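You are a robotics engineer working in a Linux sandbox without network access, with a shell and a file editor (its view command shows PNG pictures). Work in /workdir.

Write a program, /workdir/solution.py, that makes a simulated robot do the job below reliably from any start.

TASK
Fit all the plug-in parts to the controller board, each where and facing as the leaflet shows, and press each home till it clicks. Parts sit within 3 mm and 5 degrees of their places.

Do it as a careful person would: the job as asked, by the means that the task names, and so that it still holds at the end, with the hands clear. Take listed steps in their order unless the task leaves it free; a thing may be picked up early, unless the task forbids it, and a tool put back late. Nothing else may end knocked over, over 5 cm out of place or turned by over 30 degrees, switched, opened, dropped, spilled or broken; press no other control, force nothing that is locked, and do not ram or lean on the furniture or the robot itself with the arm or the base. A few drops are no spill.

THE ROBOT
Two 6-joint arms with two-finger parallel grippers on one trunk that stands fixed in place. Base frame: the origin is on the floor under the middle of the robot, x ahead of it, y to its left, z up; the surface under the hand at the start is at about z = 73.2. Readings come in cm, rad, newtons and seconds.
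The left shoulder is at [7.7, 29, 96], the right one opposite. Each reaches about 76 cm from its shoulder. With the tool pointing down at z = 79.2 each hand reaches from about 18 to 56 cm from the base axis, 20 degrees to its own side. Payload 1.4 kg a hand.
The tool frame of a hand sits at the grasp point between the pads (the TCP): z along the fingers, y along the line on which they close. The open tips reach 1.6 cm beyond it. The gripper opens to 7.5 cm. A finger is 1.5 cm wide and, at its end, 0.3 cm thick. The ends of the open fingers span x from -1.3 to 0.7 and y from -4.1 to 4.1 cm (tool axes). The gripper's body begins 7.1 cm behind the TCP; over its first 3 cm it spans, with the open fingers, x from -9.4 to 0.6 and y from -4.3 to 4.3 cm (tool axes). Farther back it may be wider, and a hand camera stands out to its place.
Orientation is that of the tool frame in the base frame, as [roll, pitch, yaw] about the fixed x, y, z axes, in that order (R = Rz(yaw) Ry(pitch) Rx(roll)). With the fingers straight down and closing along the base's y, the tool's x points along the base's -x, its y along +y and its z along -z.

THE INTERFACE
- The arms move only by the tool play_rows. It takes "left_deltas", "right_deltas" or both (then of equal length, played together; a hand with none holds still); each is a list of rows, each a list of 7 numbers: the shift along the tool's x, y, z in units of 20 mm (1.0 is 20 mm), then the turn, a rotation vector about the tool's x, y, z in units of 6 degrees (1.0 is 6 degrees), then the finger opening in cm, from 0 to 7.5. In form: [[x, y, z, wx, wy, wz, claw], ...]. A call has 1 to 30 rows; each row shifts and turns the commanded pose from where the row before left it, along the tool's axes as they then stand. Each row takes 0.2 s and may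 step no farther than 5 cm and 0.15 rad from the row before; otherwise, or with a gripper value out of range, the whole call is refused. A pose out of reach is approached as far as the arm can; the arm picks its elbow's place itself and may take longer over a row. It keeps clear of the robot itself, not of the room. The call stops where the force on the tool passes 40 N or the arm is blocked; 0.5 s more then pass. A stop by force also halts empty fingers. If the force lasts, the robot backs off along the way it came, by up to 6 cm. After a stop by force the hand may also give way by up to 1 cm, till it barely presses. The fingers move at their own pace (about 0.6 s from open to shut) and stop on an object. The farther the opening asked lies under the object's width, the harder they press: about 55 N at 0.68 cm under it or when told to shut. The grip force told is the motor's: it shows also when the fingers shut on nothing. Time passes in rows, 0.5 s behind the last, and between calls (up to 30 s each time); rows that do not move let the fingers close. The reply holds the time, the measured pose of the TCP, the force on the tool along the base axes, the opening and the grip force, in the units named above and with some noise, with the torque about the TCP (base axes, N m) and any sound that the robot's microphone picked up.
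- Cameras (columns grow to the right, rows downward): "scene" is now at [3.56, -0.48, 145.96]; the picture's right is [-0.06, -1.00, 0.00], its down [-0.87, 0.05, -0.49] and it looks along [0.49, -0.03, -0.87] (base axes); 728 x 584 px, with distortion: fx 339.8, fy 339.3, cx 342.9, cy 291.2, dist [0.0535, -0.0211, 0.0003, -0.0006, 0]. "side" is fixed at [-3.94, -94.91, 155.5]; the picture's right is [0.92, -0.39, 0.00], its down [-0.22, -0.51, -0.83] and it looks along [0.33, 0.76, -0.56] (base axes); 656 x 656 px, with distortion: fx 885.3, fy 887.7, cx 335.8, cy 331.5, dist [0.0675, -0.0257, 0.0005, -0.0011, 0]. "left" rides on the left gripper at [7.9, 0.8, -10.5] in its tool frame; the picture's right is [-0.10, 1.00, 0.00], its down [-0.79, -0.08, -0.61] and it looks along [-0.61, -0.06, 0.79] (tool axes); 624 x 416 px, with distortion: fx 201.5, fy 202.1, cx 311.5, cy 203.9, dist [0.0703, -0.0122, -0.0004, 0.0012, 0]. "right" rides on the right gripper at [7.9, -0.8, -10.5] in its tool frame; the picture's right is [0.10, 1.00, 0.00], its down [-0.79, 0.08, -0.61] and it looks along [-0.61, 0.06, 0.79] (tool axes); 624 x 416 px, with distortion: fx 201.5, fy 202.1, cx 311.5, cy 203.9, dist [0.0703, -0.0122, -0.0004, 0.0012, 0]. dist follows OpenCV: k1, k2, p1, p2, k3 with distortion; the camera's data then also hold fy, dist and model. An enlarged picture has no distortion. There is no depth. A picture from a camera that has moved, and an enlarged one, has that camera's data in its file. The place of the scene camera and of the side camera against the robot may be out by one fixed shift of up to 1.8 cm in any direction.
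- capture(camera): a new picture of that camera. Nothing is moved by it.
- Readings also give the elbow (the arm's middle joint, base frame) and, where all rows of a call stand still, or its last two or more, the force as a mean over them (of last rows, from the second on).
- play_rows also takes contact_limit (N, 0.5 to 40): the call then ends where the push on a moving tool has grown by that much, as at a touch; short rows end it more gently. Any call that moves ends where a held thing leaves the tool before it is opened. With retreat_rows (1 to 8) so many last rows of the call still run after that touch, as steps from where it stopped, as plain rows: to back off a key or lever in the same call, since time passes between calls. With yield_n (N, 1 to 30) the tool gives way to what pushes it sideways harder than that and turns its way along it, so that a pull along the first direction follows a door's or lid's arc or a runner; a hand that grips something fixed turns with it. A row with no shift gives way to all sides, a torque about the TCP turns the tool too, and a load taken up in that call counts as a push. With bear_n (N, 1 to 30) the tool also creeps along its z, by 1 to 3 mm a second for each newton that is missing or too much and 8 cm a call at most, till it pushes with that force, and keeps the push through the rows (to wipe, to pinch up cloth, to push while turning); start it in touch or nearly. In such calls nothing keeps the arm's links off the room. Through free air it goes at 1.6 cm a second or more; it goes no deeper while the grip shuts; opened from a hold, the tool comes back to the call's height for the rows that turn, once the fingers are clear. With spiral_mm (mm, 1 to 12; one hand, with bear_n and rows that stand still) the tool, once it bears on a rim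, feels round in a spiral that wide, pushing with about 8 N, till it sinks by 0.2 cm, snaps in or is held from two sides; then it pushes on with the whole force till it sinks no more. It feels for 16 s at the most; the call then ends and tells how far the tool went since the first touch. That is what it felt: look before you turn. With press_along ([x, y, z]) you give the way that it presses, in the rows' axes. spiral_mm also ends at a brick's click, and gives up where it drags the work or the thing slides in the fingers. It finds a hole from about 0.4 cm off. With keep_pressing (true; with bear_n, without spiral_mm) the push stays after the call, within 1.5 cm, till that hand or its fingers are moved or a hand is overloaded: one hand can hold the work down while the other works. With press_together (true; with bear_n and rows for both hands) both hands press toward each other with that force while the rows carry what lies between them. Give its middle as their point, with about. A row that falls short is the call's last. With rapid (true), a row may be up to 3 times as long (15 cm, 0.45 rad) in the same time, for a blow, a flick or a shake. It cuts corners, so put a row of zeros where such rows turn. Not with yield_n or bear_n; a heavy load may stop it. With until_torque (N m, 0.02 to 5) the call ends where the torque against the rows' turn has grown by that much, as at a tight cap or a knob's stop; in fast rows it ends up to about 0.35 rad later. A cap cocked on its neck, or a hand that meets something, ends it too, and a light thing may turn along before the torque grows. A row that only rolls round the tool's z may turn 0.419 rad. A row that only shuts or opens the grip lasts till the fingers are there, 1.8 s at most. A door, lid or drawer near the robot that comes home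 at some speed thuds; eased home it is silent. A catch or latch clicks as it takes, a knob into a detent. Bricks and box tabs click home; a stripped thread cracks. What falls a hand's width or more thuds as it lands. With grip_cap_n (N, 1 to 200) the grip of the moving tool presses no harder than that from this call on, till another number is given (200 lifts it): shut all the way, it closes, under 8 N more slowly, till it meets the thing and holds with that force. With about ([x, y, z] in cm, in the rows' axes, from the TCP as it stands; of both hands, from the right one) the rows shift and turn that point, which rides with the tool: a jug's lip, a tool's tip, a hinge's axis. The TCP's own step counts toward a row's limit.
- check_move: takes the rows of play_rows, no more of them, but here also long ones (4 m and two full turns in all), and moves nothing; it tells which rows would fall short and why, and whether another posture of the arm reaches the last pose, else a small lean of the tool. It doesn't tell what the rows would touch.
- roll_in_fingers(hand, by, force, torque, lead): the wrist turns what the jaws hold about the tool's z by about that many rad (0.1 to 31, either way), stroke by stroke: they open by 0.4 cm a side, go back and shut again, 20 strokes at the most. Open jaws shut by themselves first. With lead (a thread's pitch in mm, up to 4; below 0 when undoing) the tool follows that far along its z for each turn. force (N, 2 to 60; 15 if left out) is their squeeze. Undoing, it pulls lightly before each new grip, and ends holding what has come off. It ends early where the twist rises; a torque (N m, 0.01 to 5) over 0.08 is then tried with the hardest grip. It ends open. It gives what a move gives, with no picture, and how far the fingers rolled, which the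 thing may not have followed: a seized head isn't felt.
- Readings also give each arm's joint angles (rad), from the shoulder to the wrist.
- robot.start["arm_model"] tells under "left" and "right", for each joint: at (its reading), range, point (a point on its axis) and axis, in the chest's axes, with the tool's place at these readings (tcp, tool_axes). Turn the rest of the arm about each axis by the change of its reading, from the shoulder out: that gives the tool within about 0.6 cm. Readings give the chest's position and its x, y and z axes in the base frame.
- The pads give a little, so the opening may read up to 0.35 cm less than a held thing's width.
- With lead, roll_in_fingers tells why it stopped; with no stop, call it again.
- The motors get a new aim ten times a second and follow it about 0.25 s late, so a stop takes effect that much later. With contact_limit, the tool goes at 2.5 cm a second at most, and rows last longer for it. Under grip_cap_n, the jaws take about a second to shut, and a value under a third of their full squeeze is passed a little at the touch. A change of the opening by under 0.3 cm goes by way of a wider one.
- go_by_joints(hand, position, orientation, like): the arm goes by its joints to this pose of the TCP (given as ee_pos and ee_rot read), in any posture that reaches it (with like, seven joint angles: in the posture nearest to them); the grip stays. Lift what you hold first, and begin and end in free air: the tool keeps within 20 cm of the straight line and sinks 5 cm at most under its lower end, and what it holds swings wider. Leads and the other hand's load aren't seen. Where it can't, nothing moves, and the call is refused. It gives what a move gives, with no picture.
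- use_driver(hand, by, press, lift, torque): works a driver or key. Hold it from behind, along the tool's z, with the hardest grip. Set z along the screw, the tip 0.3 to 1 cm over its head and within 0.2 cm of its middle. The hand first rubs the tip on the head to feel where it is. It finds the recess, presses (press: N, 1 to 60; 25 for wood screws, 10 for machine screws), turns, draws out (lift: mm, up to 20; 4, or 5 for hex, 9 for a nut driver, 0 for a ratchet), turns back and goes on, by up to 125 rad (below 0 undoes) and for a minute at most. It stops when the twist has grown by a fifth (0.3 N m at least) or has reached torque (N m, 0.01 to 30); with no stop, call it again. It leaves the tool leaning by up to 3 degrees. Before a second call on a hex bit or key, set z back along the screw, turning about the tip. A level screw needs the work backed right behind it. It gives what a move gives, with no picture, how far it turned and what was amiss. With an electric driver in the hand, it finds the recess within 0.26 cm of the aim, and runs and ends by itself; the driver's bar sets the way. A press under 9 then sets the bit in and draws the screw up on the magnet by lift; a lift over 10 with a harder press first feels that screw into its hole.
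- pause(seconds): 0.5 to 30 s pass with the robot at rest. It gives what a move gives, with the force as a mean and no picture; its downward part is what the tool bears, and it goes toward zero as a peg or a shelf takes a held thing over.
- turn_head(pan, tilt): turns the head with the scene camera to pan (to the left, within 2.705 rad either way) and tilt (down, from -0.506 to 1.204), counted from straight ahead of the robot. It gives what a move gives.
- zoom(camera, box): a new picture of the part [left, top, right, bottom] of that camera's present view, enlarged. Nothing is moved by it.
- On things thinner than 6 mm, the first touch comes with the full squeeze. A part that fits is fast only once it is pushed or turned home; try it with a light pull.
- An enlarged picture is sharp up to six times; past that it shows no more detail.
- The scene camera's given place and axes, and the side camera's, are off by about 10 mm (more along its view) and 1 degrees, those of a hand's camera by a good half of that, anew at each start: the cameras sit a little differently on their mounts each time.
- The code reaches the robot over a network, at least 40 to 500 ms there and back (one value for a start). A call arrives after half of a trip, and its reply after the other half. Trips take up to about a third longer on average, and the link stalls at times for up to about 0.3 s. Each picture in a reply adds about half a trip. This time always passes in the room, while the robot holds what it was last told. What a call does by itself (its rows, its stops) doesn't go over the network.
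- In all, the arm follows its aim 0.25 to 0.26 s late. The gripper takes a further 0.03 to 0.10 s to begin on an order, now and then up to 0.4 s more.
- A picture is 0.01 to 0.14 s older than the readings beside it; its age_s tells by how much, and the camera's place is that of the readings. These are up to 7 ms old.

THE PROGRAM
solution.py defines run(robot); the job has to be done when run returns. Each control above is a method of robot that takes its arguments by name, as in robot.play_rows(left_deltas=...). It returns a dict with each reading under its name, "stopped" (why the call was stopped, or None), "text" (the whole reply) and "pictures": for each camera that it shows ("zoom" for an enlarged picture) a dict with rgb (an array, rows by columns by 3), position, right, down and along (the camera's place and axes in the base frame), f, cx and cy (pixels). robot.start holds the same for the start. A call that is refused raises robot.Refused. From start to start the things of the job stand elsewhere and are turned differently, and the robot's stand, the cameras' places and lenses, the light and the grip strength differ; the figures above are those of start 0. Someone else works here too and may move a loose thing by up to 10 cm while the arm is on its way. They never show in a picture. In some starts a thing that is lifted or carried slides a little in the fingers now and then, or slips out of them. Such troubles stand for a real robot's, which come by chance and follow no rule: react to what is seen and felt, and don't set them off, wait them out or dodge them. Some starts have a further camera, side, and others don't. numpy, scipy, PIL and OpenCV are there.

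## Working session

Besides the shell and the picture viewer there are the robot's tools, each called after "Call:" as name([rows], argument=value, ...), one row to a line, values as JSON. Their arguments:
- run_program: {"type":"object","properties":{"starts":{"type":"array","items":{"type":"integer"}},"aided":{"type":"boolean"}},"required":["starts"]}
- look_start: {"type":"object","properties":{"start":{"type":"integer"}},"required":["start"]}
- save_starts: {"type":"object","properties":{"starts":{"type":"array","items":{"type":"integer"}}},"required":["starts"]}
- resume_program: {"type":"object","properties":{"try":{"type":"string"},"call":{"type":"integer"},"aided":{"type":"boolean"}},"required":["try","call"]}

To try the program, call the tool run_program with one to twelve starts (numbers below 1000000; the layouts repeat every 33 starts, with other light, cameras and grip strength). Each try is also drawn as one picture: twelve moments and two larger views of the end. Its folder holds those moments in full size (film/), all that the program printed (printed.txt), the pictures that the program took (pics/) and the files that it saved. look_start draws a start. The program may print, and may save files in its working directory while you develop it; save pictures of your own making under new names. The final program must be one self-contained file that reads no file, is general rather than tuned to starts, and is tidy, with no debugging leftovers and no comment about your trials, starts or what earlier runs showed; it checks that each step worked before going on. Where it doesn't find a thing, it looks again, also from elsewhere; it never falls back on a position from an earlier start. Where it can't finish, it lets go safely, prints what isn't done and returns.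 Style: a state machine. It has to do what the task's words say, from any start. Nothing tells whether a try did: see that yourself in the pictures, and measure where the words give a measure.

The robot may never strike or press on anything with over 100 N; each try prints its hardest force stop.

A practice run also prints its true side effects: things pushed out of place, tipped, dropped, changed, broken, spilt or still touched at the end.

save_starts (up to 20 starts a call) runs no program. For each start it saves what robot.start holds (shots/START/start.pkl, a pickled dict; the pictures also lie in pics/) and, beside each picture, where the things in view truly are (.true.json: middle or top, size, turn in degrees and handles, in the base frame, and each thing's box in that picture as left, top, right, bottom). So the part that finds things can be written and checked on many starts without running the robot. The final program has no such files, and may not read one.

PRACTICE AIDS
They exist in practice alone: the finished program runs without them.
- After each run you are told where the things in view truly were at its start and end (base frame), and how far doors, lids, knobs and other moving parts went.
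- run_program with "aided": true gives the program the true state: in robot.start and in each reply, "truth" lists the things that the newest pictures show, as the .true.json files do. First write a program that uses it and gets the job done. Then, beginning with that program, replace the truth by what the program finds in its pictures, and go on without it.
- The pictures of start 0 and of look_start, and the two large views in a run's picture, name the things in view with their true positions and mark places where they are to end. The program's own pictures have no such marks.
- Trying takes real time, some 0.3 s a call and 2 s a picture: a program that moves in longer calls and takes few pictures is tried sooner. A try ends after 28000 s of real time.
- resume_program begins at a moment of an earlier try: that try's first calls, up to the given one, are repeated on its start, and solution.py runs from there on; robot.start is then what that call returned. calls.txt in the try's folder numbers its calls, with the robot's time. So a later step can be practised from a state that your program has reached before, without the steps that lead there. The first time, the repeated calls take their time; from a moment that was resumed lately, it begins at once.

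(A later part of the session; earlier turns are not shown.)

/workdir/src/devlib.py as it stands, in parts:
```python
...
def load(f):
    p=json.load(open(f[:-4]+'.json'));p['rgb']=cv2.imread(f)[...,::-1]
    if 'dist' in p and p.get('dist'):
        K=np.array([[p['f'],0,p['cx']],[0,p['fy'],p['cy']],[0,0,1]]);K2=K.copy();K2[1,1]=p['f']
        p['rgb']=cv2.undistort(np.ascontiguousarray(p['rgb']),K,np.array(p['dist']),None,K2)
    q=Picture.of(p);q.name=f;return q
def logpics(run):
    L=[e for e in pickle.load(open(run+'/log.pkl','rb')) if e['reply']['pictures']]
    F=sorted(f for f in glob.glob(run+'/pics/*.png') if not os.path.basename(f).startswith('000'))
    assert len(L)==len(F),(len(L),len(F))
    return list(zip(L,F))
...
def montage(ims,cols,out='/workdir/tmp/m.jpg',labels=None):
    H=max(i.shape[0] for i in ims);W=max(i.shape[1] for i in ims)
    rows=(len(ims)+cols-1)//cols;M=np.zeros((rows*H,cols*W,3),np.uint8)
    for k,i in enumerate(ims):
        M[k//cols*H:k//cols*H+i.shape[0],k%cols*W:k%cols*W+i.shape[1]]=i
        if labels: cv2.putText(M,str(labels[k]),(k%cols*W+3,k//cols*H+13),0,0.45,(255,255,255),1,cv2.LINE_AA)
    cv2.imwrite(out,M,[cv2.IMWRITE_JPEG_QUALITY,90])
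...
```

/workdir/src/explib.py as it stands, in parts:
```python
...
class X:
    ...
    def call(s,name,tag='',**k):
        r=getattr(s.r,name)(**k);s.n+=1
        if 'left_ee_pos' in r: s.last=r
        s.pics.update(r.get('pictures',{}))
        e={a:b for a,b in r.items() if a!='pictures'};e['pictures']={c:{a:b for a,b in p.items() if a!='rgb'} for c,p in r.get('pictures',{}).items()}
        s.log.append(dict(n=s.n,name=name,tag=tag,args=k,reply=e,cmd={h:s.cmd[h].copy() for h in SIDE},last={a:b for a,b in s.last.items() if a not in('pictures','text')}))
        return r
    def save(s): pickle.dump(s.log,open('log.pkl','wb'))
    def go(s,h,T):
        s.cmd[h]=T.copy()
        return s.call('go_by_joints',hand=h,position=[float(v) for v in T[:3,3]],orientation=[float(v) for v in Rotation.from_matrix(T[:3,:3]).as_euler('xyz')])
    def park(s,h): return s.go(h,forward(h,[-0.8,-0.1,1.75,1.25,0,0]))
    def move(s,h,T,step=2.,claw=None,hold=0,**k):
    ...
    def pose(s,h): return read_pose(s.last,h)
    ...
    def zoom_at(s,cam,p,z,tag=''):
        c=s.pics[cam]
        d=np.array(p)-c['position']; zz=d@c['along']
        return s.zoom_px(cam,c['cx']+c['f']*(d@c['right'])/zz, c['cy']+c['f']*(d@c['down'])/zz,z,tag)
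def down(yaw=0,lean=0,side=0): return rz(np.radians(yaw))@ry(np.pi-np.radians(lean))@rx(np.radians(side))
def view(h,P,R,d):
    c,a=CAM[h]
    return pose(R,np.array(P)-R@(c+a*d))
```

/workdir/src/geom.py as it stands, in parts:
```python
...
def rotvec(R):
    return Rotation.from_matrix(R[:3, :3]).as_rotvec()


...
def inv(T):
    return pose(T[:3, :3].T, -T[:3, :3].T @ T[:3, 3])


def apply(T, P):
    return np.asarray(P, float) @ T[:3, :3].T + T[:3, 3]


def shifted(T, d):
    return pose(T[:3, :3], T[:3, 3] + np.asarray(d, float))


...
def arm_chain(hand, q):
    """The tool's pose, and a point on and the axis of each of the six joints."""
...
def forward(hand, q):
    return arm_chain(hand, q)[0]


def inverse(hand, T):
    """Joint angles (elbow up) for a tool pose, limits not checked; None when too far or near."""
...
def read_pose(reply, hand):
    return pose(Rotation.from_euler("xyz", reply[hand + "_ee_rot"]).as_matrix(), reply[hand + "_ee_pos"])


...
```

```bash
cd /workdir; cat > k2.py <<'E'
from mb import *
from scipy.optimize import least_squares
D=[d for d in pickle.load(open('tmp/k1.pkl','rb')) if d[5]>.5]
h='right'
def grav(q):
    T,P,A=arm_chain(h,q)
    # masses: upper arm, forearm, wrist link, hand
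    pts=[((P[1]+P[2])/2,1.4,1),((P[2]+P[3])/2,1.0,2),((P[3]+P[4])/2,.45,3),(P[4],.4,4),(apply(T,[-4.4,0,-9]),.6,5)]
    tau=np.zeros(6)
    for p,m,k in pts:
        for j in range(k+1): tau[j]+=np.cross(p-P[j],[0,0,-9.81*m])@A[j]/100
    return tau
def exp6(v): return pose(rot(v[:3]),v[3:6])
B0=pose(rz(-np.pi/2),[47.5,-.6,75.26])
def res(x,use,show=False):
    off,cam,b,comp,play,sc=x[:6],x[6:12],x[12:18],x[18:24],x[24:30],x[30:36]
    out=[]
    for tag,q,qc,Tc,C,s,H,Tr,F in D:
        M=inv(Tr)@Tc
        tau=grav(q)
        qq=q+off+comp*tau-play*np.tanh((qc-q)/.005)+sc*q
        T=Tr@inv(forward(h,q))@forward(h,qq)
        # camera mount error about the camera
        cam_true=T@M@exp6(cam)
        B=B0@exp6(b)
        meas=B@inv(C)
        E=inv(cam_true@inv(M))@meas@inv(M)
        pe=(cam_true@C)[:3,3]-B[:3,3]
        out.append(np.r_[rotvec(cam_true@C@inv(B))/.002,pe/.03])
    out=np.array(out)
    if show:
        print('rms deg',np.degrees(out[:,:3].std(0)*.002),'cm',out[:,3:].std(0)*.03)
        if show>1:
            for d,o in zip(D,out): print(d[0],np.degrees(o[:3]*.002).round(2),(o[3:]*.03).round(2),d[1].round(2),(d[2]-d[1]).round(3))
    pri=np.r_[np.full(6,.05),[.02]*3,[.5]*3,[.002,.002,.2,3,3,.05],np.full(6,.03 if 'c' in use else 1e-6),np.full(6,.02 if 'p' in use else 1e-6),np.full(6,.03 if 's' in use else 1e-6)]
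    return np.r_[out.ravel(),x/pri]
for use in ('','c','p','cp','cps'):
    r=least_squares(res,np.zeros(36),args=(use,),loss='soft_l1',f_scale=2,x_scale='jac',max_nfev=15);x=r.x
    print('==',use);res(x,use,1+(use=='cp'))
    print('off',np.degrees(x[:6]),'cam',np.degrees(x[6:9]),x[9:12],'board',np.degrees(x[12:15]),x[15:18]);print('comp',np.degrees(x[18:24]),'play',np.degrees(x[24:30]),'sc',x[30:36])
E
time python3 k2.py
```

```text
== 
rms deg [0.145 0.122 0.145] cm [0.084 0.111 0.06 ]
off [ 0.168 -0.096  0.332 -1.825  2.028 -5.049] cam [-0.214 -0.159 -0.428] [-0.101 -0.264 -0.684] board [ 0.306  0.067 -0.183] [ 1.12   0.859 -0.056]
comp [-0.  0. -0.  0. -0.  0.] play [ 0.  0. -0.  0.  0.  0.] sc [-0.  0.  0. -0.  0. -0.]
== c
rms deg [0.133 0.128 0.146] cm [0.083 0.113 0.05 ]
off [ 0.404 -0.987  1.672 -1.387  1.931 -5.054] cam [-0.205 -0.185 -0.401] [-0.09  -0.322 -0.61 ] board [0.087 0.031 0.04 ] [ 0.956  0.655 -0.015]
comp [-0.     0.082 -0.34   0.523  0.385 -0.   ] play [ 0.  0. -0.  0.  0.  0.] sc [-0.  0.  0. -0. -0. -0.]
== p
rms deg [0.093 0.107 0.068] cm [0.032 0.049 0.038]
off [ 0.553  0.227 -0.133 -1.536  2.149 -3.581] cam [-0.239  0.87  -1.632] [-0.427 -0.241 -0.919] board [ 0.284 -0.099  0.282] [0.901 0.631 0.085]
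comp [ 0.  0.  0.  0.  0. -0.] play [0.189 0.045 0.029 0.03  0.14  0.061] sc [ 0.  0. -0. -0. -0. -0.]
== cp
rms deg [0.096 0.099 0.055] cm [0.029 0.03  0.028]
board [-0.33 -0.15 -0.  ] [-0.04 -0.11  0.04] [ 0.44  0.9   0.98  1.28 -0.18 -0.84] [-0.008  0.019 -0.014  0.013 -0.011 -0.019]
board [-0.05  0.17  0.12] [ 0.02  0.01 -0.03] [ 0.41  0.93  1.03  1.12 -0.3  -1.53] [-0.009  0.02   0.017 -0.022 -0.018 -0.017]
board [ 0.14  0.   -0.04] [0.07 0.02 0.01] [0.71 0.9  1.18 1.06 0.22 0.23] [-0.001 -0.038  0.009 -0.015  0.02   0.021]
board [ 0.06  0.07 -0.12] [ 0.01 -0.06  0.01] [ 0.44  0.48  1.9   0.52 -0.33  0.26] [-0.001 -0.032  0.014 -0.018 -0.019  0.012]
board [0.01 0.11 0.06] [-0.05  0.01  0.04] [ 0.61  0.68  1.34  0.95 -0.1   1.28] [ 0.001  0.025 -0.022  0.019  0.019  0.015]
board [ 0.13  0.1  -0.05] [ 0.01 -0.02 -0.01] [ 0.58  0.5   1.78  0.61 -0.18  0.97] [-0.006 -0.029  0.018 -0.019 -0.018 -0.015]
board [ 0.24  0.29 -0.03] [ 0.07  0.01 -0.  ] [0.9  0.48 1.91 0.46 0.36 0.67] [-0.005 -0.019  0.015 -0.015  0.023 -0.013]
board [-0.01  0.3   0.  ] [-0.05  0.02  0.03] [ 0.71  0.83  1.06  1.16 -0.02  1.49] [-0.002  0.023 -0.017  0.01  -0.022  0.014]
board [ 0.19  0.03 -0.06] [0.02 0.01 0.02] [0.73 0.64 1.62 0.68 0.07 0.76] [ 0.008 -0.035  0.016 -0.018  0.02  -0.014]
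board [-0.06  0.25  0.1 ] [-0.    0.    0.01] [ 0.61  0.68  1.4   0.85  0.15 -1.41] [-0.006  0.025 -0.023  0.018  0.017 -0.017]
board [ 0.21  0.15 -0.12] [-0.04 -0.03  0.  ] [ 0.58  0.46  2.09  0.1  -0.13  0.54] [-0.009 -0.034  0.015 -0.018 -0.023  0.018]
board [0.12 0.06 0.03] [-0.02  0.02  0.04] [0.78 0.63 1.45 0.9  0.1  1.23] [-0.     0.022 -0.019  0.014  0.018  0.016]
board [-0.1  -0.1  -0.06] [-0.01  0.04  0.02] [ 0.64  0.76  1.35  0.89  0.01 -0.69] [-0.008  0.024 -0.013 -0.021 -0.017 -0.015]
board [-0.02  0.08  0.01] [ 0.   -0.02  0.05] [ 0.48  0.77  1.45  0.8  -0.43  1.32] [-0.007 -0.036  0.015 -0.018 -0.021  0.014]
board [0.07 0.02 0.08] [-0.02 -0.01  0.02] [ 0.29  0.78  1.3   0.92 -0.42 -1.58] [-0.007  0.025 -0.016  0.011  0.015 -0.018]
board [ 0.05 -0.01 -0.12] [-0.01 -0.    0.04] [ 0.55  0.68  1.6   0.65 -0.11 -0.7 ] [-0.007 -0.031  0.012 -0.02   0.023  0.02 ]
board [-0.03 -0.09 -0.01] [-0.   -0.03  0.01] [ 0.42  0.68  1.46  0.86 -0.5   1.2 ] [-0.006 -0.033 -0.016  0.015 -0.02   0.013]
board [-0.08  0.11 -0.1 ] [-0.02 -0.03 -0.03] [ 0.42  0.68  1.49  0.81 -0.28 -0.22] [-0.007 -0.004  0.014 -0.017  0.018 -0.013]
board [ 0.06 -0.07  0.11] [-0.03  0.02  0.  ] [ 0.46  0.76  1.4   0.76 -0.38  1.55] [ 0.005  0.026 -0.017 -0.015 -0.018  0.017]
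board [ 0.05  0.07 -0.05] [-0.02 -0.    0.06] [ 0.49  0.56  1.67  0.78 -0.21  0.14] [-0.001 -0.03  -0.019  0.015 -0.023 -0.015]
board [-0.11  0.1   0.07] [-0.04  0.02 -0.05] [0.68 1.02 0.79 1.34 0.1  0.42] [-0.     0.027 -0.018  0.015  0.017  0.014]
board [-0.16 -0.01 -0.05] [-0.04  0.02  0.01] [ 0.35  0.84  1.12  1.27 -0.31 -0.22] [ 0.004 -0.028  0.015 -0.016 -0.018 -0.019]
board [ 0.11  0.11 -0.03] [0.04 0.03 0.  ] [ 0.7   0.83  1.13  1.22 -0.03  0.98] [-0.007 -0.025 -0.019 -0.015  0.02   0.02 ]
board [-0.16 -0.1   0.02] [-0.02  0.01  0.07] [ 0.45  0.77  1.25  1.1  -0.13 -0.69] [ 0.    -0.04   0.016 -0.019 -0.02  -0.017]
board [-0.07 -0.    0.12] [0.01 0.02 0.06] [ 0.7   0.87  1.1   1.07  0.32 -1.15] [-0.008  0.027 -0.023  0.003  0.02  -0.018]
step [ 0.14  0.1  -0.03] [-0.    0.03 -0.02] [0.71 0.73 1.44 0.85 0.1  0.48] [ 0.006 -0.028  0.004 -0.009 -0.016  0.014]
step [0.1  0.06 0.04] [-0.03  0.08 -0.02] [0.73 0.73 1.44 0.85 0.1  0.48] [ 0.003 -0.026  0.004 -0.007 -0.015  0.01 ]
step [0.03 0.03 0.01] [ 0.01  0.   -0.01] [0.64 0.73 1.45 0.84 0.1  0.48] [-0.008 -0.03  -0.    -0.006 -0.013  0.01 ]
step [-0.03  0.07 -0.  ] [ 0.02  0.   -0.04] [0.62 0.73 1.45 0.84 0.1  0.48] [-0.007 -0.03  -0.    -0.006 -0.013  0.01 ]
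step [-0.01  0.06  0.02] [-0.02 -0.03 -0.07] [0.66 0.73 1.45 0.84 0.1  0.48] [ 0.008 -0.01  -0.001 -0.004 -0.013  0.01 ]
step [ 0.04 -0.03  0.05] [-0.    0.01  0.02] [0.67 0.73 1.45 0.84 0.1  0.48] [ 0.006  0.01  -0.001 -0.004 -0.015  0.01 ]
step [ 0.01 -0.01 -0.03] [-0.02 -0.02 -0.03] [0.66 0.67 1.45 0.84 0.09 0.48] [ 0.008 -0.028 -0.003 -0.002 -0.011  0.01 ]
step [ 0.01 -0.03 -0.06] [ 0.   -0.02 -0.02] [0.66 0.65 1.45 0.84 0.09 0.48] [ 0.008 -0.034 -0.003 -0.002 -0.011  0.01 ]
step [-0.06 -0.03  0.03] [ 0.01  0.01 -0.02] [0.67 0.67 1.46 0.84 0.1  0.48] [ 0.006  0.026  0.012 -0.002 -0.013  0.01 ]
step [-0.    0.01  0.05] [-0.04 -0.01 -0.02] [0.67 0.68 1.48 0.84 0.1  0.48] [ 0.006  0.025  0.012 -0.002 -0.013  0.01 ]
step [-0.05 -0.08 -0.03] [-0.02 -0.   -0.03] [0.67 0.68 1.41 0.84 0.1  0.48] [ 0.005  0.025 -0.021 -0.002 -0.013  0.009]
step [-0.   -0.04 -0.03] [-0.    0.03 -0.  ] [0.67 0.68 1.4  0.84 0.09 0.48] [ 0.005  0.025 -0.032 -0.002 -0.011  0.009]
step [-0.04 -0.01  0.02] [ 0.03 -0.02 -0.04] [0.67 0.68 1.45 0.87 0.1  0.48] [ 0.006  0.025  0.002  0.025 -0.013  0.01 ]
step [-0.07 -0.05  0.05] [-0.   -0.   -0.01] [0.67 0.68 1.45 0.93 0.1  0.48] [ 0.006  0.021  0.002  0.012 -0.015  0.012]
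step [-0.   -0.03  0.  ] [ 0.04 -0.01 -0.01] [0.67 0.68 1.45 0.88 0.1  0.48] [ 0.006  0.021  0.002 -0.014 -0.013  0.01 ]
step [-0.07 -0.08 -0.02] [ 0.01 -0.02 -0.01] [0.67 0.68 1.45 0.8  0.09 0.48] [ 0.005  0.021  0.002 -0.02  -0.011  0.009]
step [-0.07 -0.07 -0.04] [ 0.   -0.03 -0.02] [0.67 0.68 1.45 0.76 0.09 0.48] [ 0.005  0.021  0.002 -0.018 -0.011  0.009]
step [-0.12 -0.08 -0.03] [ 0.02 -0.06 -0.01] [0.67 0.68 1.45 0.79 0.09 0.48] [ 0.005  0.021  0.002  0.018 -0.011  0.009]
step [-0.05 -0.08  0.  ] [ 0.03 -0.03  0.01] [0.67 0.68 1.45 0.82 0.12 0.48] [0.005 0.021 0.002 0.019 0.019 0.01 ]
step [-0.02 -0.08  0.06] [ 0.01  0.01 -0.03] [0.67 0.68 1.45 0.83 0.17 0.48] [ 0.005  0.021 -0.     0.013  0.017  0.01 ]
step [-0.01 -0.04  0.02] [-0.03 -0.02 -0.01] [0.67 0.68 1.45 0.83 0.13 0.48] [ 0.005  0.021 -0.     0.01  -0.018  0.009]
step [ 0.01 -0.04  0.  ] [ 0.01  0.02 -0.  ] [0.67 0.68 1.45 0.83 0.04 0.48] [ 0.005  0.019  0.002  0.008 -0.019  0.009]
step [ 0.01 -0.03  0.01] [-0.01  0.03  0.  ] [0.67 0.68 1.45 0.83 0.   0.48] [ 0.005  0.019  0.002  0.006 -0.019  0.009]
step [-0.02 -0.12 -0.  ] [ 0.05 -0.01  0.01] [0.67 0.68 1.45 0.83 0.04 0.48] [0.005 0.019 0.002 0.008 0.018 0.009]
step [ 0.01 -0.07 -0.02] [ 0.06 -0.01  0.01] [0.67 0.68 1.45 0.83 0.06 0.53] [ 0.005  0.019 -0.     0.008  0.02   0.018]
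step [ 0.05 -0.06  0.03] [ 0.01  0.04 -0.01] [0.67 0.68 1.45 0.83 0.07 0.57] [ 0.003  0.019 -0.     0.008  0.015  0.02 ]
step [ 0.03 -0.06 -0.02] [ 0.04 -0.01  0.01] [0.67 0.68 1.45 0.83 0.07 0.54] [ 0.005  0.019 -0.     0.008  0.015 -0.017]
step [-0.04 -0.09 -0.01] [ 0.04 -0.01 -0.03] [0.67 0.68 1.45 0.83 0.07 0.44] [ 0.005  0.018 -0.     0.008  0.015 -0.011]
step [-0.04 -0.1   0.  ] [ 0.03  0.01 -0.01] [0.67 0.68 1.45 0.83 0.07 0.41] [ 0.005  0.018 -0.     0.008  0.015 -0.015]
step [-0.   -0.08  0.04] [-0.02  0.07 -0.  ] [0.67 0.68 1.45 0.83 0.07 0.45] [ 0.003  0.018 -0.     0.008  0.015  0.015]
off [ 1.376 -0.809  0.049 -1.409  1.903 -4.555] cam [-0.187  0.069 -0.614] [-0.098 -0.295 -0.817] board [-0.083  0.001  0.834] [ 0.293  0.012 -0.018]
comp [-0.     0.085 -0.001  0.498  0.286 -0.   ] play [0.188 0.069 0.011 0.023 0.138 0.061] sc [-0.  0.  0. -0. -0. -0.]
== cps
rms deg [0.091 0.101 0.087] cm [0.042 0.039 0.064]
off [ 0.714 -0.226 -0.053 -0.574  2.423 -3.623] cam [-0.181  0.811 -1.615] [-0.413 -0.3   -0.83 ] board [ 0.172 -0.54   0.311] [ 1.027  0.561 -0.062]
comp [-0.     0.017  0.024 -0.079  0.169  0.   ] play [0.167 0.055 0.011 0.018 0.14  0.051] sc [-0.002  0.009 -0.004 -0.012 -0.002 -0.001]
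real	1m44.955s
user	1m51.804s
sys	0m0.072s
```

```bash
cd /workdir
cat > k3.py <<'E'
import sys;sys.path.insert(0,'src')
from devlib import *
L=pickle.load(open('runs/009_start0/log.pkl','rb'))
h='right';E=[];Tq=[]
print(L[40]['reply']['text'][:1500]);print({k:v for k,v in L[40]['reply'].items() if k not in('text','pictures')})
for e in L:
    if e['name']=='play_rows' and h+'_deltas' in e['args']:
        r=e['reply'];q=inverse(h,read_pose(r,h));qc=inverse(h,e['cmd'][h]);T,P,A=arm_chain(h,q)
        F=np.array(r[h+'_force']);M=np.array(r[h+'_wrist_torque'])
        tau=np.array([A[j]@(np.cross(T[:3,3]-P[j],F)/100+M) for j in range(6)])
        E.append(qc-q);Tq.append(tau)
E=np.array(E);Tq=np.array(Tq)
for j in range(6):
    k,b=np.polyfit(E[:,j],Tq[:,j],1);print(j,k,b,np.std(Tq[:,j]-k*E[:,j]-b),np.std(Tq[:,j]))
print(np.c_[E,Tq][:14])
E
python3 k3.py
```

```text
2.62 times; it has an f, cx and cy of its own
{'stopped': None, '2.62 times; it has an f, cx and cy of its own': ''}
0 -13.159736560113494 0.0684983072199652 0.3207831077057171 0.32935413345493636
1 4.8869203084507795 0.06835781147611524 0.5322944158382079 0.5463957273807787
2 -79.74939575761607 -0.003101244717415882 0.6510068169831835 1.1723125437030648
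3 32.29703173797055 0.136440738701154 0.7922689089690202 0.905741916831195
4 -5.199746710970213 -0.01319191539822701 0.11604067725913018 0.14625960118136744
5 -6.896552694063999 0.02672109996677914 0.11768349367517801 0.14821930984318918
[[-0.006  0.019 -0.013  0.013 -0.011 -0.018  0.296  1.205  2.131  1.686 -0.073  0.255]
 [-0.008  0.02   0.017 -0.022 -0.019 -0.017 -0.004 -0.282  0.099  0.308  0.039  0.088]
 [-0.001 -0.038  0.01  -0.014  0.02   0.02   0.03  -0.646 -1.904 -1.591 -0.018  0.01 ]
 [-0.001 -0.031  0.014 -0.019 -0.019  0.012 -0.448 -0.41  -1.564 -1.011  0.246 -0.053]
 [ 0.001  0.026 -0.02   0.016  0.018  0.016  0.715  0.903  2.026  1.446 -0.147 -0.328]
 [-0.007 -0.03   0.017 -0.019 -0.019 -0.014  0.069 -0.366 -1.4   -0.921 -0.047  0.251]
 [-0.004 -0.019  0.012 -0.014  0.024 -0.012 -0.075 -0.449 -1.19  -0.748 -0.052  0.168]
 [-0.002  0.024 -0.016  0.01  -0.022  0.013  0.68   1.025  2.066  1.637 -0.015 -0.339]
 [ 0.008 -0.034  0.014 -0.017  0.02  -0.014 -0.441  0.05  -1.202 -1.057  0.086  0.166]
 [-0.007  0.027 -0.025  0.02   0.018 -0.018 -0.041  0.92   1.98   1.339 -0.218  0.35 ]
 [-0.009 -0.033  0.015 -0.02  -0.024  0.018 -0.402  0.178 -1.13  -0.782  0.301  0.003]
 [ 0.     0.021 -0.018  0.014  0.017  0.017  0.054  0.779  1.921  1.387  0.02  -0.299]
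 [-0.008  0.024 -0.013 -0.022 -0.018 -0.015 -0.077  0.789  1.728  1.297  0.03   0.204]
 [-0.008 -0.035  0.015 -0.017 -0.021  0.013 -0.302 -0.351 -1.681 -1.246  0.109  0.232]]
```

```bash
cd /workdir; cat > k3.py <<'E'
import sys;sys.path.insert(0,'src')
from devlib import *
L=pickle.load(open('runs/009_start0/log.pkl','rb'))
h='right';rows=[]
for e in L:
    if e['name']=='play_rows' and h+'_deltas' in e['args']:
        r=e['reply'];q=inverse(h,read_pose(r,h));qc=inverse(h,e['cmd'][h]);T,P,A=arm_chain(h,q)
        Jv=np.cross(A,T[:3,3]-P).T/100;Jw=A.T
        rows.append((qc-q,Jv,Jw,np.array(r[h+'_force']),np.array(r[h+'_wrist_torque']),r))
print(rows[3][-1]['text']);print({k:v for k,v in rows[3][-1].items() if k not in('text','pictures')})
for name in('full','pos'):
    X=[];Y=[];XM=[];YM=[]
    for e,Jv,Jw,F,M,r in rows:
        G=np.linalg.inv(np.vstack([Jv,Jw]).T) if name=='full' else np.linalg.pinv(Jv.T)
        X.append(np.c_[G[:3]*e,G[:3]]);Y.append(F)
        if name=='full': XM.append(np.c_[G[3:]*e,G[3:]]);YM.append(M)
    for X,Y in((X,Y),(XM,YM)):
        if not X: continue
        X=np.vstack(X);Y=np.concatenate(Y);k=np.linalg.lstsq(X,Y,rcond=None)[0];print(name,k,np.std(Y-X@k),np.std(Y))
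E
python3 k3.py
```

```text
t: 28.8
left_ee_pos: [24.06, 48.46, 101.24]
left_ee_rot: [3.141, 0.231, -2.328]
left_force: [0.1, -0.5, -2.0]
left_mean force: [0.25, -0.56, -2.14]
left_wrist_torque: [0.04, -0.04, 0.05]
left_gripper_width: 7.51
left_grasp_force: 0.0
left_joint angles: [-0.798, -0.091, 0.0, 1.768, 1.234, 1.574, 0.016]
left_elbow: [5.43, 29.75, 122.19]
right_ee_pos: [36.46, -8.34, 82.86]
right_ee_rot: [2.756, 0.155, -2.95]
right_force: [4.5, 1.5, -0.4]
right_mean force: [4.11, 1.54, -1.08]
right_wrist_torque: [-0.1, 0.03, 0.07]
right_gripper_width: 7.49
right_grasp_force: 0.0
right_joint angles: [0.442, 0.475, 0.0, 1.904, 0.515, 1.236, 0.262]
right_elbow: [18.76, -23.86, 119.62]
right joints allow a turn about the tool's z of: [1.745, -2.443]
chest position: [-0.0, -0.01, 96.0]
chest axes: [[1.0, 0.0, 0.0], [0.0, 1.0, 0.0], [0.0, 0.0, 1.0]]
head pan, tilt: [0.002, 1.051]
{'stopped': None, 't': 28.8, 'left_ee_pos': [24.06, 48.46, 101.24], 'left_ee_rot': [3.141, 0.231, -2.328], 'left_force': [0.1, -0.5, -2.0], 'left_mean force': [0.25, -0.56, -2.14], 'left_wrist_torque': [0.04, -0.04, 0.05], 'left_gripper_width': 7.51, 'left_grasp_force': 0.0, 'left_joint angles': [-0.798, -0.091, 0.0, 1.768, 1.234, 1.574, 0.016], 'left_elbow': [5.43, 29.75, 122.19], 'right_ee_pos': [36.46, -8.34, 82.86], 'right_ee_rot': [2.756, 0.155, -2.95], 'right_force': [4.5, 1.5, -0.4], 'right_mean force': [4.11, 1.54, -1.08], 'right_wrist_torque': [-0.1, 0.03, 0.07], 'right_gripper_width': 7.49, 'right_grasp_force': 0.0, 'right_joint angles': [0.442, 0.475, 0.0, 1.904, 0.515, 1.236, 0.262], 'right_elbow': [18.76, -23.86, 119.62], "right joints allow a turn about the tool's z of": [1.745, -2.443], 'chest position': [-0.0, -0.01, 96.0], 'chest axes': [[1.0, 0.0, 0.0], [0.0, 1.0, 0.0], [0.0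, 0.0, 1.0]], 'head pan, tilt': [0.002, 1.051]}
full [-18.94  -24.781 -22.546   3.026  20.004  -2.068  -0.676  -0.206  -0.264  -0.242   0.064   0.762] 0.780783055136825 2.403569659661134
full [ 1.861  0.086  0.018 -1.877 -3.043 -2.618 -0.034  0.02   0.031  0.021  0.017 -0.001] 0.027177276439922758 0.053558728653376256
pos [ -16.336  -18.022 -118.137    5.549  -10.187  -12.634   -0.168    0.31    -0.442    0.541   -0.485    0.718] 1.4060770495199624 2.403569659661134
```

```bash
cd /workdir; cat > solution.py <<'E'
import sys;sys.path.insert(0,'/workdir/src')
from explib import *
def run(robot):
    x=X(robot);rng=np.random.default_rng(1)
    x.park('left');x.park('right')
    P=np.array([40,10,97.])
    x.go('left',pose(down(-40),P));x.move('left',x.cmd['left'],hold=3,claw=0)
    V=view('right',P+[0,0,6],down(50,53),34);print(inverse('right',V),inverse('left',x.cmd['left']))
    x.go('right',V);x.move('right',V,hold=4,claw=7.5)
    x.call('capture',camera='right',tag='side');x.zoom_at('right',P+[0,0,8],2,'side');x.zoom_at('right',P+[0,0,1],6,'side')
    for yaw in (50,-130):
        T=pose(down(yaw),P);print(inverse('left',T));x.move('left',T,hold=4,claw=3)
        x.zoom_at('right',P+[0,0,8],2,'front');x.zoom_at('right',P+[0,0,1],6,'front')
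    x.park('right')
    h='left';T=pose(down(-20),[36,14,84]);x.move(h,T,hold=4,claw=0);q=inverse(h,T)
    d=0
    for s,n in((1,22),(-1,38),(1,30)):
        for i in range(n):
            d+=s*.002;x.move(h,forward(h,q+d*np.array([.5,1,-1,1,1,1])));x.log[-1]['tag']='stair'
    x.save()
E
```

```text
(no output)
```

Call:
run_program(starts=[0])

```text
start 0: the program ran to its end; ended at 98 s after 108 calls; force stops 0; side effects: none; picture: runs/010_start0/film.png
truly, at the start (base frame, cm): stepper driver middle [36.1, 13.1, 74.3], turned -87.0 degrees; stepper driver middle [49.2, -4.5, 75.4], turned -175.0 degrees; stepper driver middle [59.4, 1.1, 74.3], turned -116.0 degrees; stepper driver middle [44.2, 5.0, 75.3], turned 64.0 degrees; processor module middle [40.1, -1.6, 75.2], turned -126.0 degrees; relay middle [34.2, 1.8, 74.9], turned 76.0 degrees; memory card middle [54.8, 28.0, 75.0], turned -90.0 degrees; terminal plug middle [37.1, -22.4, 74.2], turned -21.0 degrees; terminal plug middle [59.2, -3.9, 74.2], turned 90.0 degrees; terminal plug middle [29.4, -14.1, 74.2], turned -58.0 degrees; flat fuse middle [38.2, -14.7, 73.4], turned -4.0 degrees; flat fuse middle [51.3, -11.0, 74.2], turned -49.0 degrees; fan bridge middle [54.1, -26.0, 75.8], turned -90.0 degrees; nozzle pack middle [47.5, 44.5, 74.1], turned -170.0 degrees
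truly, at the end (base frame, cm): stepper driver middle [36.1, 13.1, 74.3], turned -87.0 degrees; stepper driver middle [49.2, -4.5, 75.4], turned -175.0 degrees; stepper driver middle [59.4, 1.1, 74.3], turned -116.0 degrees; stepper driver middle [44.2, 5.0, 75.3], turned 64.0 degrees; processor module middle [40.1, -1.6, 75.2], turned -126.0 degrees; relay middle [34.2, 1.8, 74.9], turned 76.0 degrees; memory card middle [54.8, 28.0, 75.0], turned -90.0 degrees; terminal plug middle [37.1, -22.4, 74.2], turned -21.0 degrees; terminal plug middle [59.2, -3.9, 74.2], turned 90.0 degrees; terminal plug middle [29.4, -14.1, 74.2], turned -58.0 degrees; flat fuse middle [38.2, -14.7, 73.4], turned -4.0 degrees; flat fuse middle [51.3, -11.0, 74.2], turned -49.0 degrees; fan bridge middle [54.1, -26.0, 75.8], turned -90.0 degrees; nozzle pack middle [47.5, 44.5, 74.1], turned -170.0 degrees; controller board leaflet middle [72.8, 9.1, 86.5], turned -91.0 degrees; scrap tray middle [50.5, -51.0, 74.6], turned -90.0 degrees
truly, parts that move: teal spares box right lid wing turns from 90 (shut) to 0 (open) degrees: 0 at the start, 0 to 0 on the way, 0 at the end; teal spares box lid flap turns from 90 (shut) to 0 (open) degrees: 0 at the start, 0 to 0 on the way, 0 at the end
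[ 0.8  -0.47  2.24  0.45 -0.06 -0.05] [ 0.55  0.7   0.91  1.53 -0.   -0.15]
[0.42 0.53 1.2  1.42 0.   1.3 ]
[ 0.64  0.46  1.29  1.39 -0.   -1.63]
```

```bash
cd /workdir; cat > t4.py <<'E'
import sys;sys.path.insert(0,'src')
from devlib import *
LP=logpics('runs/010_start0');ims=[]
for e,f in LP:
    p=load(f);im=np.ascontiguousarray(p.rgb[...,::-1]);im=(255*(im/255.)**0.6).astype(np.uint8)
    ims.append(im)
    print(f,p.f,(inv(read_pose(e['last'],'left'))@p.T)[:3,3])
montage(ims[1:],2)
L=pickle.load(open('runs/010_start0/log.pkl','rb'));h='left'
S=[e for e in L if e['tag']=='stair']
Q=np.array([inverse(h,read_pose(e['reply'],h)) for e in S]);C=np.array([inverse(h,e['cmd'][h]) for e in S])
im=np.full((600,1200,3),255,np.uint8)
for j in range(6):
    ox,oy=j%3*400+200,j//3*300+150
    pts=np.c_[ox+(C[:,j]-C[:,j].mean())*3500,oy-(Q[:,j]-C[:,j].mean())*3500].astype(np.int32)
    cv2.line(im,(ox-140,oy+140),(ox+140,oy-140),(200,200,200));cv2.polylines(im,[pts],False,(200,0,0))
    for p in pts: cv2.circle(im,tuple(int(v) for v in p),2,(0,0,255),-1)
cv2.imwrite('tmp/p.png',im)
print(((C-Q)*1000).round(1)[::3])
E
python3 t4.py
```

```text
runs/010_start0/pics/008_right.png 201.5 [ -1.66  -33.578  -5.048]
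runs/010_start0/pics/009_zoom.png 409.5 [ -1.66  -33.578  -5.048]
runs/010_start0/pics/010_zoom.png 1215.4 [ -1.66  -33.578  -5.038]
runs/010_start0/pics/013_zoom.png 409.5 [33.573 -2.688 -5.827]
runs/010_start0/pics/014_zoom.png 1215.4 [33.573 -2.688 -5.827]
runs/010_start0/pics/018_zoom.png 409.5 [-34.144   1.049  -6.144]
runs/010_start0/pics/019_zoom.png 1215.4 [-34.144   1.049  -6.144]
[[ -5.5  20.6   8.2 -18.6  11.7  14. ]
 [ -2.7  21.8   1.8 -12.6  16.3  13.8]
 [  0.7  24.6  -5.1  -7.4  15.8  18.3]
 [ -1.   19.9  -8.6  -3.4  12.9  14.5]
 [  3.5  21.8 -13.    0.2  19.6  18.1]
 [  4.4  22.5 -19.5   7.7  17.2  16.9]
 [  5.1  23.7 -23.2  12.9  14.8  16.6]
 [  8.   19.9 -18.8  15.8  18.1  22.6]
 [  3.8  12.7  -9.1   9.3  11.8  16.3]
 [  1.6   7.1  -2.4   4.4   7.5  10.1]
 [ -1.4   2.1   3.1   1.    1.    4.1]
 [ -3.   -3.7   9.3  -5.2  -4.   -1.5]
 [ -4.   -9.8  15.  -10.9 -10.   -7.5]
 [ -4.6 -14.5  19.1 -14.8 -13.2 -11.1]
 [ -6.3 -20.2  20.4 -19.8 -14.7 -15.8]
 [ -9.7 -25.3  20.6 -20.2 -15.8 -20.1]
 [ -6.2 -30.7  20.  -22.8 -12.5 -16.7]
 [ -8.6 -33.   20.  -21.9 -13.3 -13. ]
 [ -7.4 -31.   21.7 -25.9 -13.8 -12.9]
 [ -4.9 -30.2  15.  -23.  -11.2 -12.4]
 [ -7.  -26.8  15.1 -17.5 -14.4 -15.5]
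 [ -3.4 -21.1   8.2 -12.4  -8.2  -8.9]
 [ -1.1 -14.5  -0.   -4.7  -2.2  -3.6]
 [  0.   -8.4  -5.8   0.7   1.8   0.6]
 [  3.2  -2.6 -10.6   3.8   9.1   8.7]
 [  4.4   2.8 -15.1   8.8  13.1  12.9]
 [  6.2   8.3 -19.5  13.1  15.1  17.7]
 [  8.3  13.7 -19.1  16.4  20.8  15.8]
 [  7.2  18.4 -17.9  11.8  13.1  14.8]
 [  6.7  23.7 -21.8  18.7  13.8  15.2]]
```

View /workdir/tmp/m.jpg

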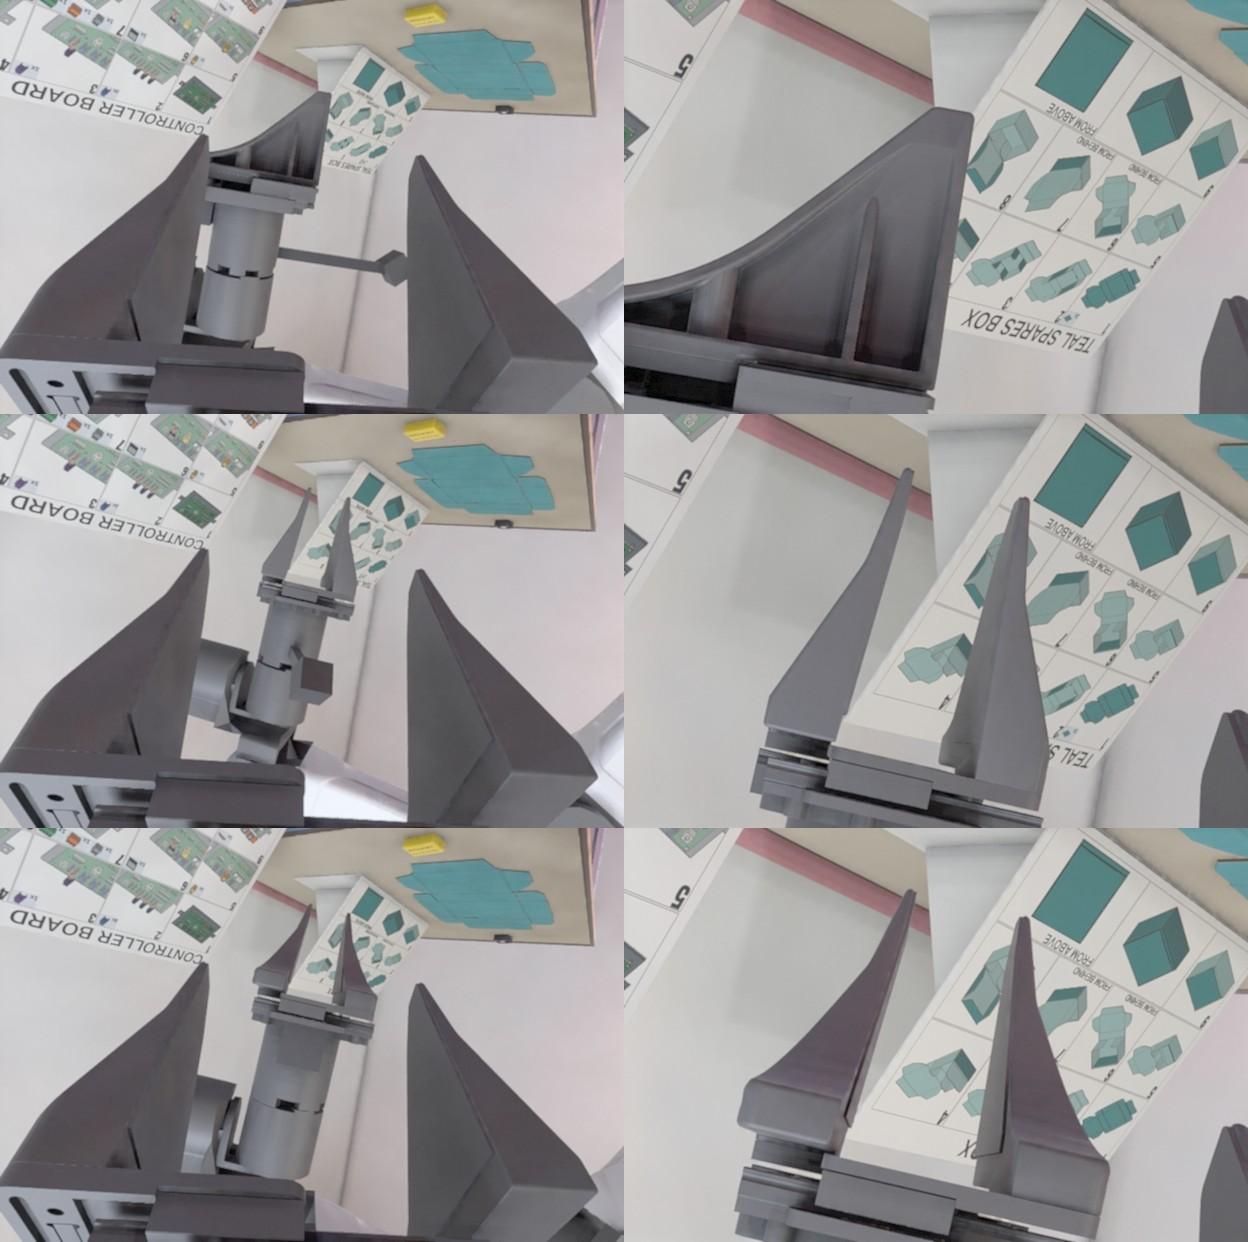

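View /workdir/tmp/p.png

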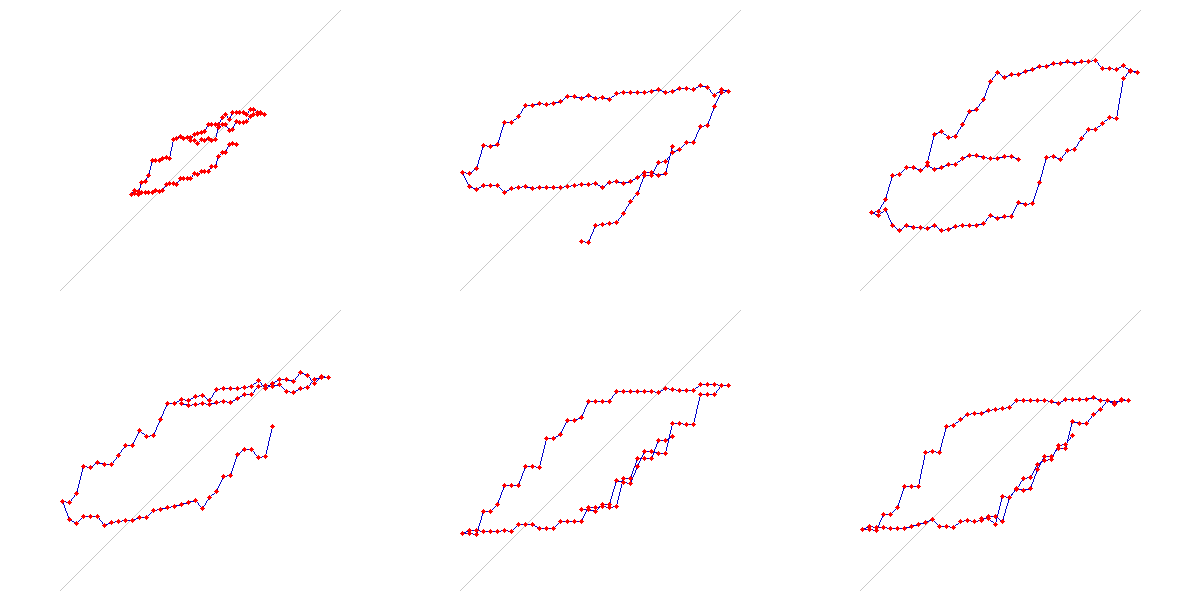

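```bash
cd /workdir
cat > solution.py <<'E'
import sys;sys.path.insert(0,'/workdir/src')
from explib import *
def path(x,h,Q,claw,tag='',**k):
    rows=[];P=x.cmd[h]
    for q in Q:
        T=forward(h,q);D=inv(P)@T;P=T
        rows.append([float(v) for v in (*(D[:3,3]/2),*(rotvec(D)/np.radians(6)),claw)])
    x.cmd[h]=P
    return x.call('play_rows',tag=tag,**{h+'_deltas':rows},**k)
def run(robot):
    x=X(robot);rng=np.random.default_rng(1)
    x.park('left');x.park('right')
    h='left';T=pose(down(-10),[30,18,82]);x.go(h,T);x.move(h,T,hold=4,claw=0);q=inverse(h,T)
    dq=inverse(h,shifted(T,[0,0,-1]))-q;print(dq)
    sg=np.where(np.abs(dq)>.003,np.sign(dq),1);d=np.array([.008,.027,.02,.018,.017,.017])
    for name,n,hold,extra in(('a',2,1,.02),('b',4,1,.02),('c',3,2,.035)):
        for i in range(10):
            o=rng.uniform(-.004,.004,6)*(i>=4)
            e=q+o+sg*d;b=q-sg*(d+extra);m=q+sg*(d-extra)
            r=path(x,h,[(b+m)/2,b,b,m]+[m+(e-m)*(k+1)/n for k in range(n)]+[e]*hold,0,name,rapid=True)
            got=inverse(h,read_pose(r,h));print(name,(1000*(got-q-o)).round(1),(10*(read_pose(r,h)-forward(h,q+o))[:3,3]).round(1))
    # press on the table
    K=np.array([80,80,80,10,10,10.])
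    T=pose(down(-10),[30,18,76.5]);x.move(h,T,hold=3,step=1)
    for i in range(14):
        T=shifted(T,[0,0,-.25]);r=x.move(h,T,hold=2);print('down',T[2,3],r[h+'_ee_pos'],r[h+'_mean force'],(1000*(inverse(h,T)-inverse(h,read_pose(r,h)))).round(0))
    q=inverse(h,read_pose(r,h));Tq,P,A=arm_chain(h,q);Jv=np.cross(A,apply(Tq,[0,0,1.6])-P)/100
    for F in (5,10,15,20,25,30,20,10,0):
        e=Jv@[0,0,-F]/K;r=path(x,h,[q+e]*3,0,'press');g=inverse(h,read_pose(r,h))
        print('F',F,r['stopped'],r[h+'_ee_pos'],r[h+'_mean force'],r[h+'_wrist_torque'],(1000*e).round(0),(1000*(g-q)).round(0))
    x.go(h,pose(down(-10),[30,18,82]));x.move(h,pose(down(-10),[30,18,76]),hold=2,step=1)
    r=x.move(h,x.cmd[h],hold=9,bear_n=20);print(r['text'][:600])
    r=x.move(h,x.cmd[h],hold=2);print(r['text'][:300])
    r=x.move(h,shifted(x.cmd[h],[0,0,5]),hold=3);print(r['text'][:300],x.cmd[h][:3,3])
    x.save()
E
```

```text
(no output)
```

Call:
run_program(starts=[0])

```text
start 0: the program ran to its end; ended at 111 s after 63 calls; force stops 0; side effects: none; picture: runs/011_start0/film.png
truly, at the start (base frame, cm): stepper driver middle [36.1, 13.1, 74.3], turned -87.0 degrees; stepper driver middle [49.2, -4.5, 75.4], turned -175.0 degrees; stepper driver middle [59.4, 1.1, 74.3], turned -116.0 degrees; stepper driver middle [44.2, 5.0, 75.3], turned 64.0 degrees; processor module middle [40.1, -1.6, 75.2], turned -126.0 degrees; relay middle [34.2, 1.8, 74.9], turned 76.0 degrees; memory card middle [54.8, 28.0, 75.0], turned -90.0 degrees; terminal plug middle [37.1, -22.4, 74.2], turned -21.0 degrees; terminal plug middle [59.2, -3.9, 74.2], turned 90.0 degrees; terminal plug middle [29.4, -14.1, 74.2], turned -58.0 degrees; flat fuse middle [38.2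, -14.7, 73.4], turned -4.0 degrees; flat fuse middle [51.3, -11.0, 74.2], turned -49.0 degrees; fan bridge middle [54.1, -26.0, 75.8], turned -90.0 degrees; nozzle pack middle [47.5, 44.5, 74.1], turned -170.0 degrees
truly, at the end (base frame, cm): stepper driver middle [36.1, 13.1, 74.3], turned -87.0 degrees; stepper driver middle [49.2, -4.5, 75.4], turned -175.0 degrees; stepper driver middle [59.4, 1.1, 74.3], turned -116.0 degrees; stepper driver middle [44.2, 5.0, 75.3], turned 64.0 degrees; processor module middle [40.1, -1.6, 75.2], turned -126.0 degrees; relay middle [34.2, 1.8, 74.9], turned 76.0 degrees; terminal plug middle [37.1, -22.4, 74.2], turned -21.0 degrees; terminal plug middle [59.2, -3.9, 74.2], turned 90.0 degrees; terminal plug middle [29.4, -14.1, 74.2], turned -58.0 degrees; flat fuse middle [38.2, -14.7, 73.4], turned -4.0 degrees; flat fuse middle [51.3, -11.0, 74.2], turned -49.0 degrees; fan bridge middle [54.1, -26.0, 75.8], turned -90.0 degrees; nozzle pack middle [47.5, 44.5, 74.1], turned -170.0 degrees; scrap tray middle [50.5, -51.0, 74.6], turned -90.0 degrees; teal spares box lid flap middle [47.0, 56.0, 73.3], turned to 0.0 degrees (shut 90.0, open 0.0); controller board leaflet middle [72.8, 9.1, 86.5], turned -91.0 degrees
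truly, parts that move: teal spares box right lid wing turns from 90 (shut) to 0 (open) degrees: 0 at the start, 0 to 0 on the way, 0 at the end; teal spares box lid flap turns from 90 (shut) to 0 (open) degrees: 0 at the start, 0 to 0 on the way, 0 at the end
 [  3.  47.   6. -39.  -3.   1.]
down 73.0 [30.4, 18.05, 74.6] [-0.84, 0.84, 13.32] [  6.  54.   6. -46.  -3.   2.]
F 5 None [30.44, 18.1, 74.67] [-0.62, -0.29, 8.55] [0.0, -0.12, 0.01] [  0.  16.   7. -20.   5.  -0.] [-1. -2. -2.  4.  2. -1.]
F 10 None [30.45, 18.15, 74.64] [0.0, -0.51, 9.16] [0.04, -0.07, -0.01] [  0.  31.  14. -39.  10.  -0.] [-3. -1. -1.  2.  2. -2.]
F 15 None [30.43, 18.14, 74.6] [-0.1, 0.04, 13.34] [0.0, -0.02, -0.01] [  0.  47.  22. -59.  15.  -0.] [-1.  0. -1.  1.  4. -0.]
F 20 None [30.43, 18.15, 74.57] [0.99, -0.46, 18.08] [-0.02, -0.06, -0.02] [  0.  63.  29. -78.  20.  -0.] [-1.  1. -0.  0.  4. -0.]
F 25 None [30.41, 18.15, 74.53] [0.98, -0.42, 23.06] [-0.01, -0.02, -0.03] [  0.  79.  36. -98.  26.  -0.] [-1.  2.  1. -2.  4. -1.]
F 30 None [30.18, 18.18, 74.44] [1.48, -0.47, 27.6] [-0.01, 0.02, -0.03] [   0.   94.   43. -117.   31.   -0.] [ 2.  3.  6. -2.  5.  2.]
F 20 None [30.41, 18.09, 74.58] [1.9, -1.03, 20.41] [0.04, -0.01, 0.02] [  0.  63.  29. -78.  20.  -0.] [ 1.  1. -1.  1.  4. -1.]
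F 10 None [30.43, 18.1, 74.64] [0.18, -0.93, 12.19] [-0.03, -0.13, 0.02] [  0.  31.  14. -39.  10.  -0.] [-1. -1. -1.  2.  2. -2.]
F 0 None [30.42, 18.1, 74.73] [0.88, -0.56, 4.95] [0.03, -0.08, 0.01] [0. 0. 0. 0. 0. 0.] [-1. -4. -1.  5.  1. -1.]
t: 108.0
left_ee_pos: [30.49, 17.93, 74.56]
left_ee_rot: [3.14, 0.009, 2.969]
left_force: [-1.9, 1.8, 22.4]
left_mean force: [-0.6, 1.18, 12.63]
left_wrist_torque: [-0.05, -0.17, 0.02]
left_gripper_width: 0.02
left_grasp_force: 42.7
left_joint angles: [0.421, 0.552, 0.0, 2.166, 0.415, 1.574, 0.246]
left_elbow: [20.45, 23.19, 118.43]
right_ee_pos: [23.95, -48.68, 101.74]
right_ee_rot: [-3.131, 0.239, 2.334]
right_force: [1.2, -0.4, 0.0]
right_mean force: [0.7, -0.49, 0.27]
right_wrist_torque: [-0.06, 0.04, -0.04]
right_gripper_width: 7.49
right_grasp_force: 0.1
right_joint angles: [-0.799, -0.0
t: 109.1
left_ee_pos: [30.49, 17.93, 74.56]
left_ee_rot: [3.14, 0.009, 2.969]
left_force: [-3.1, 2.3, 22.1]
left_mean force: [-2.28, 1.71, 22.67]
left_wrist_torque: [-0.02, -0.19, 0.0]
left_gripper_width: 0.02
left_grasp_force: 42.6
left_joint angles: [0.421, 0.552, 0.0, 2.166, 0.415, 1.574, 0.246]

t: 110.9
left_ee_pos: [30.01, 18.14, 76.32]
left_ee_rot: [3.136, -0.008, 2.967]
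left_force: [1.8, -0.6, -2.1]
left_mean force: [1.28, -0.36, -2.15]
left_wrist_torque: [-0.03, -0.05, 0.0]
left_gripper_width: 0.02
left_grasp_force: 42.6
left_joint angles: [0.421, 0.496, 0.0, 2.164, 0.49, 1.573, 0.246] [30. 18. 81.]
```

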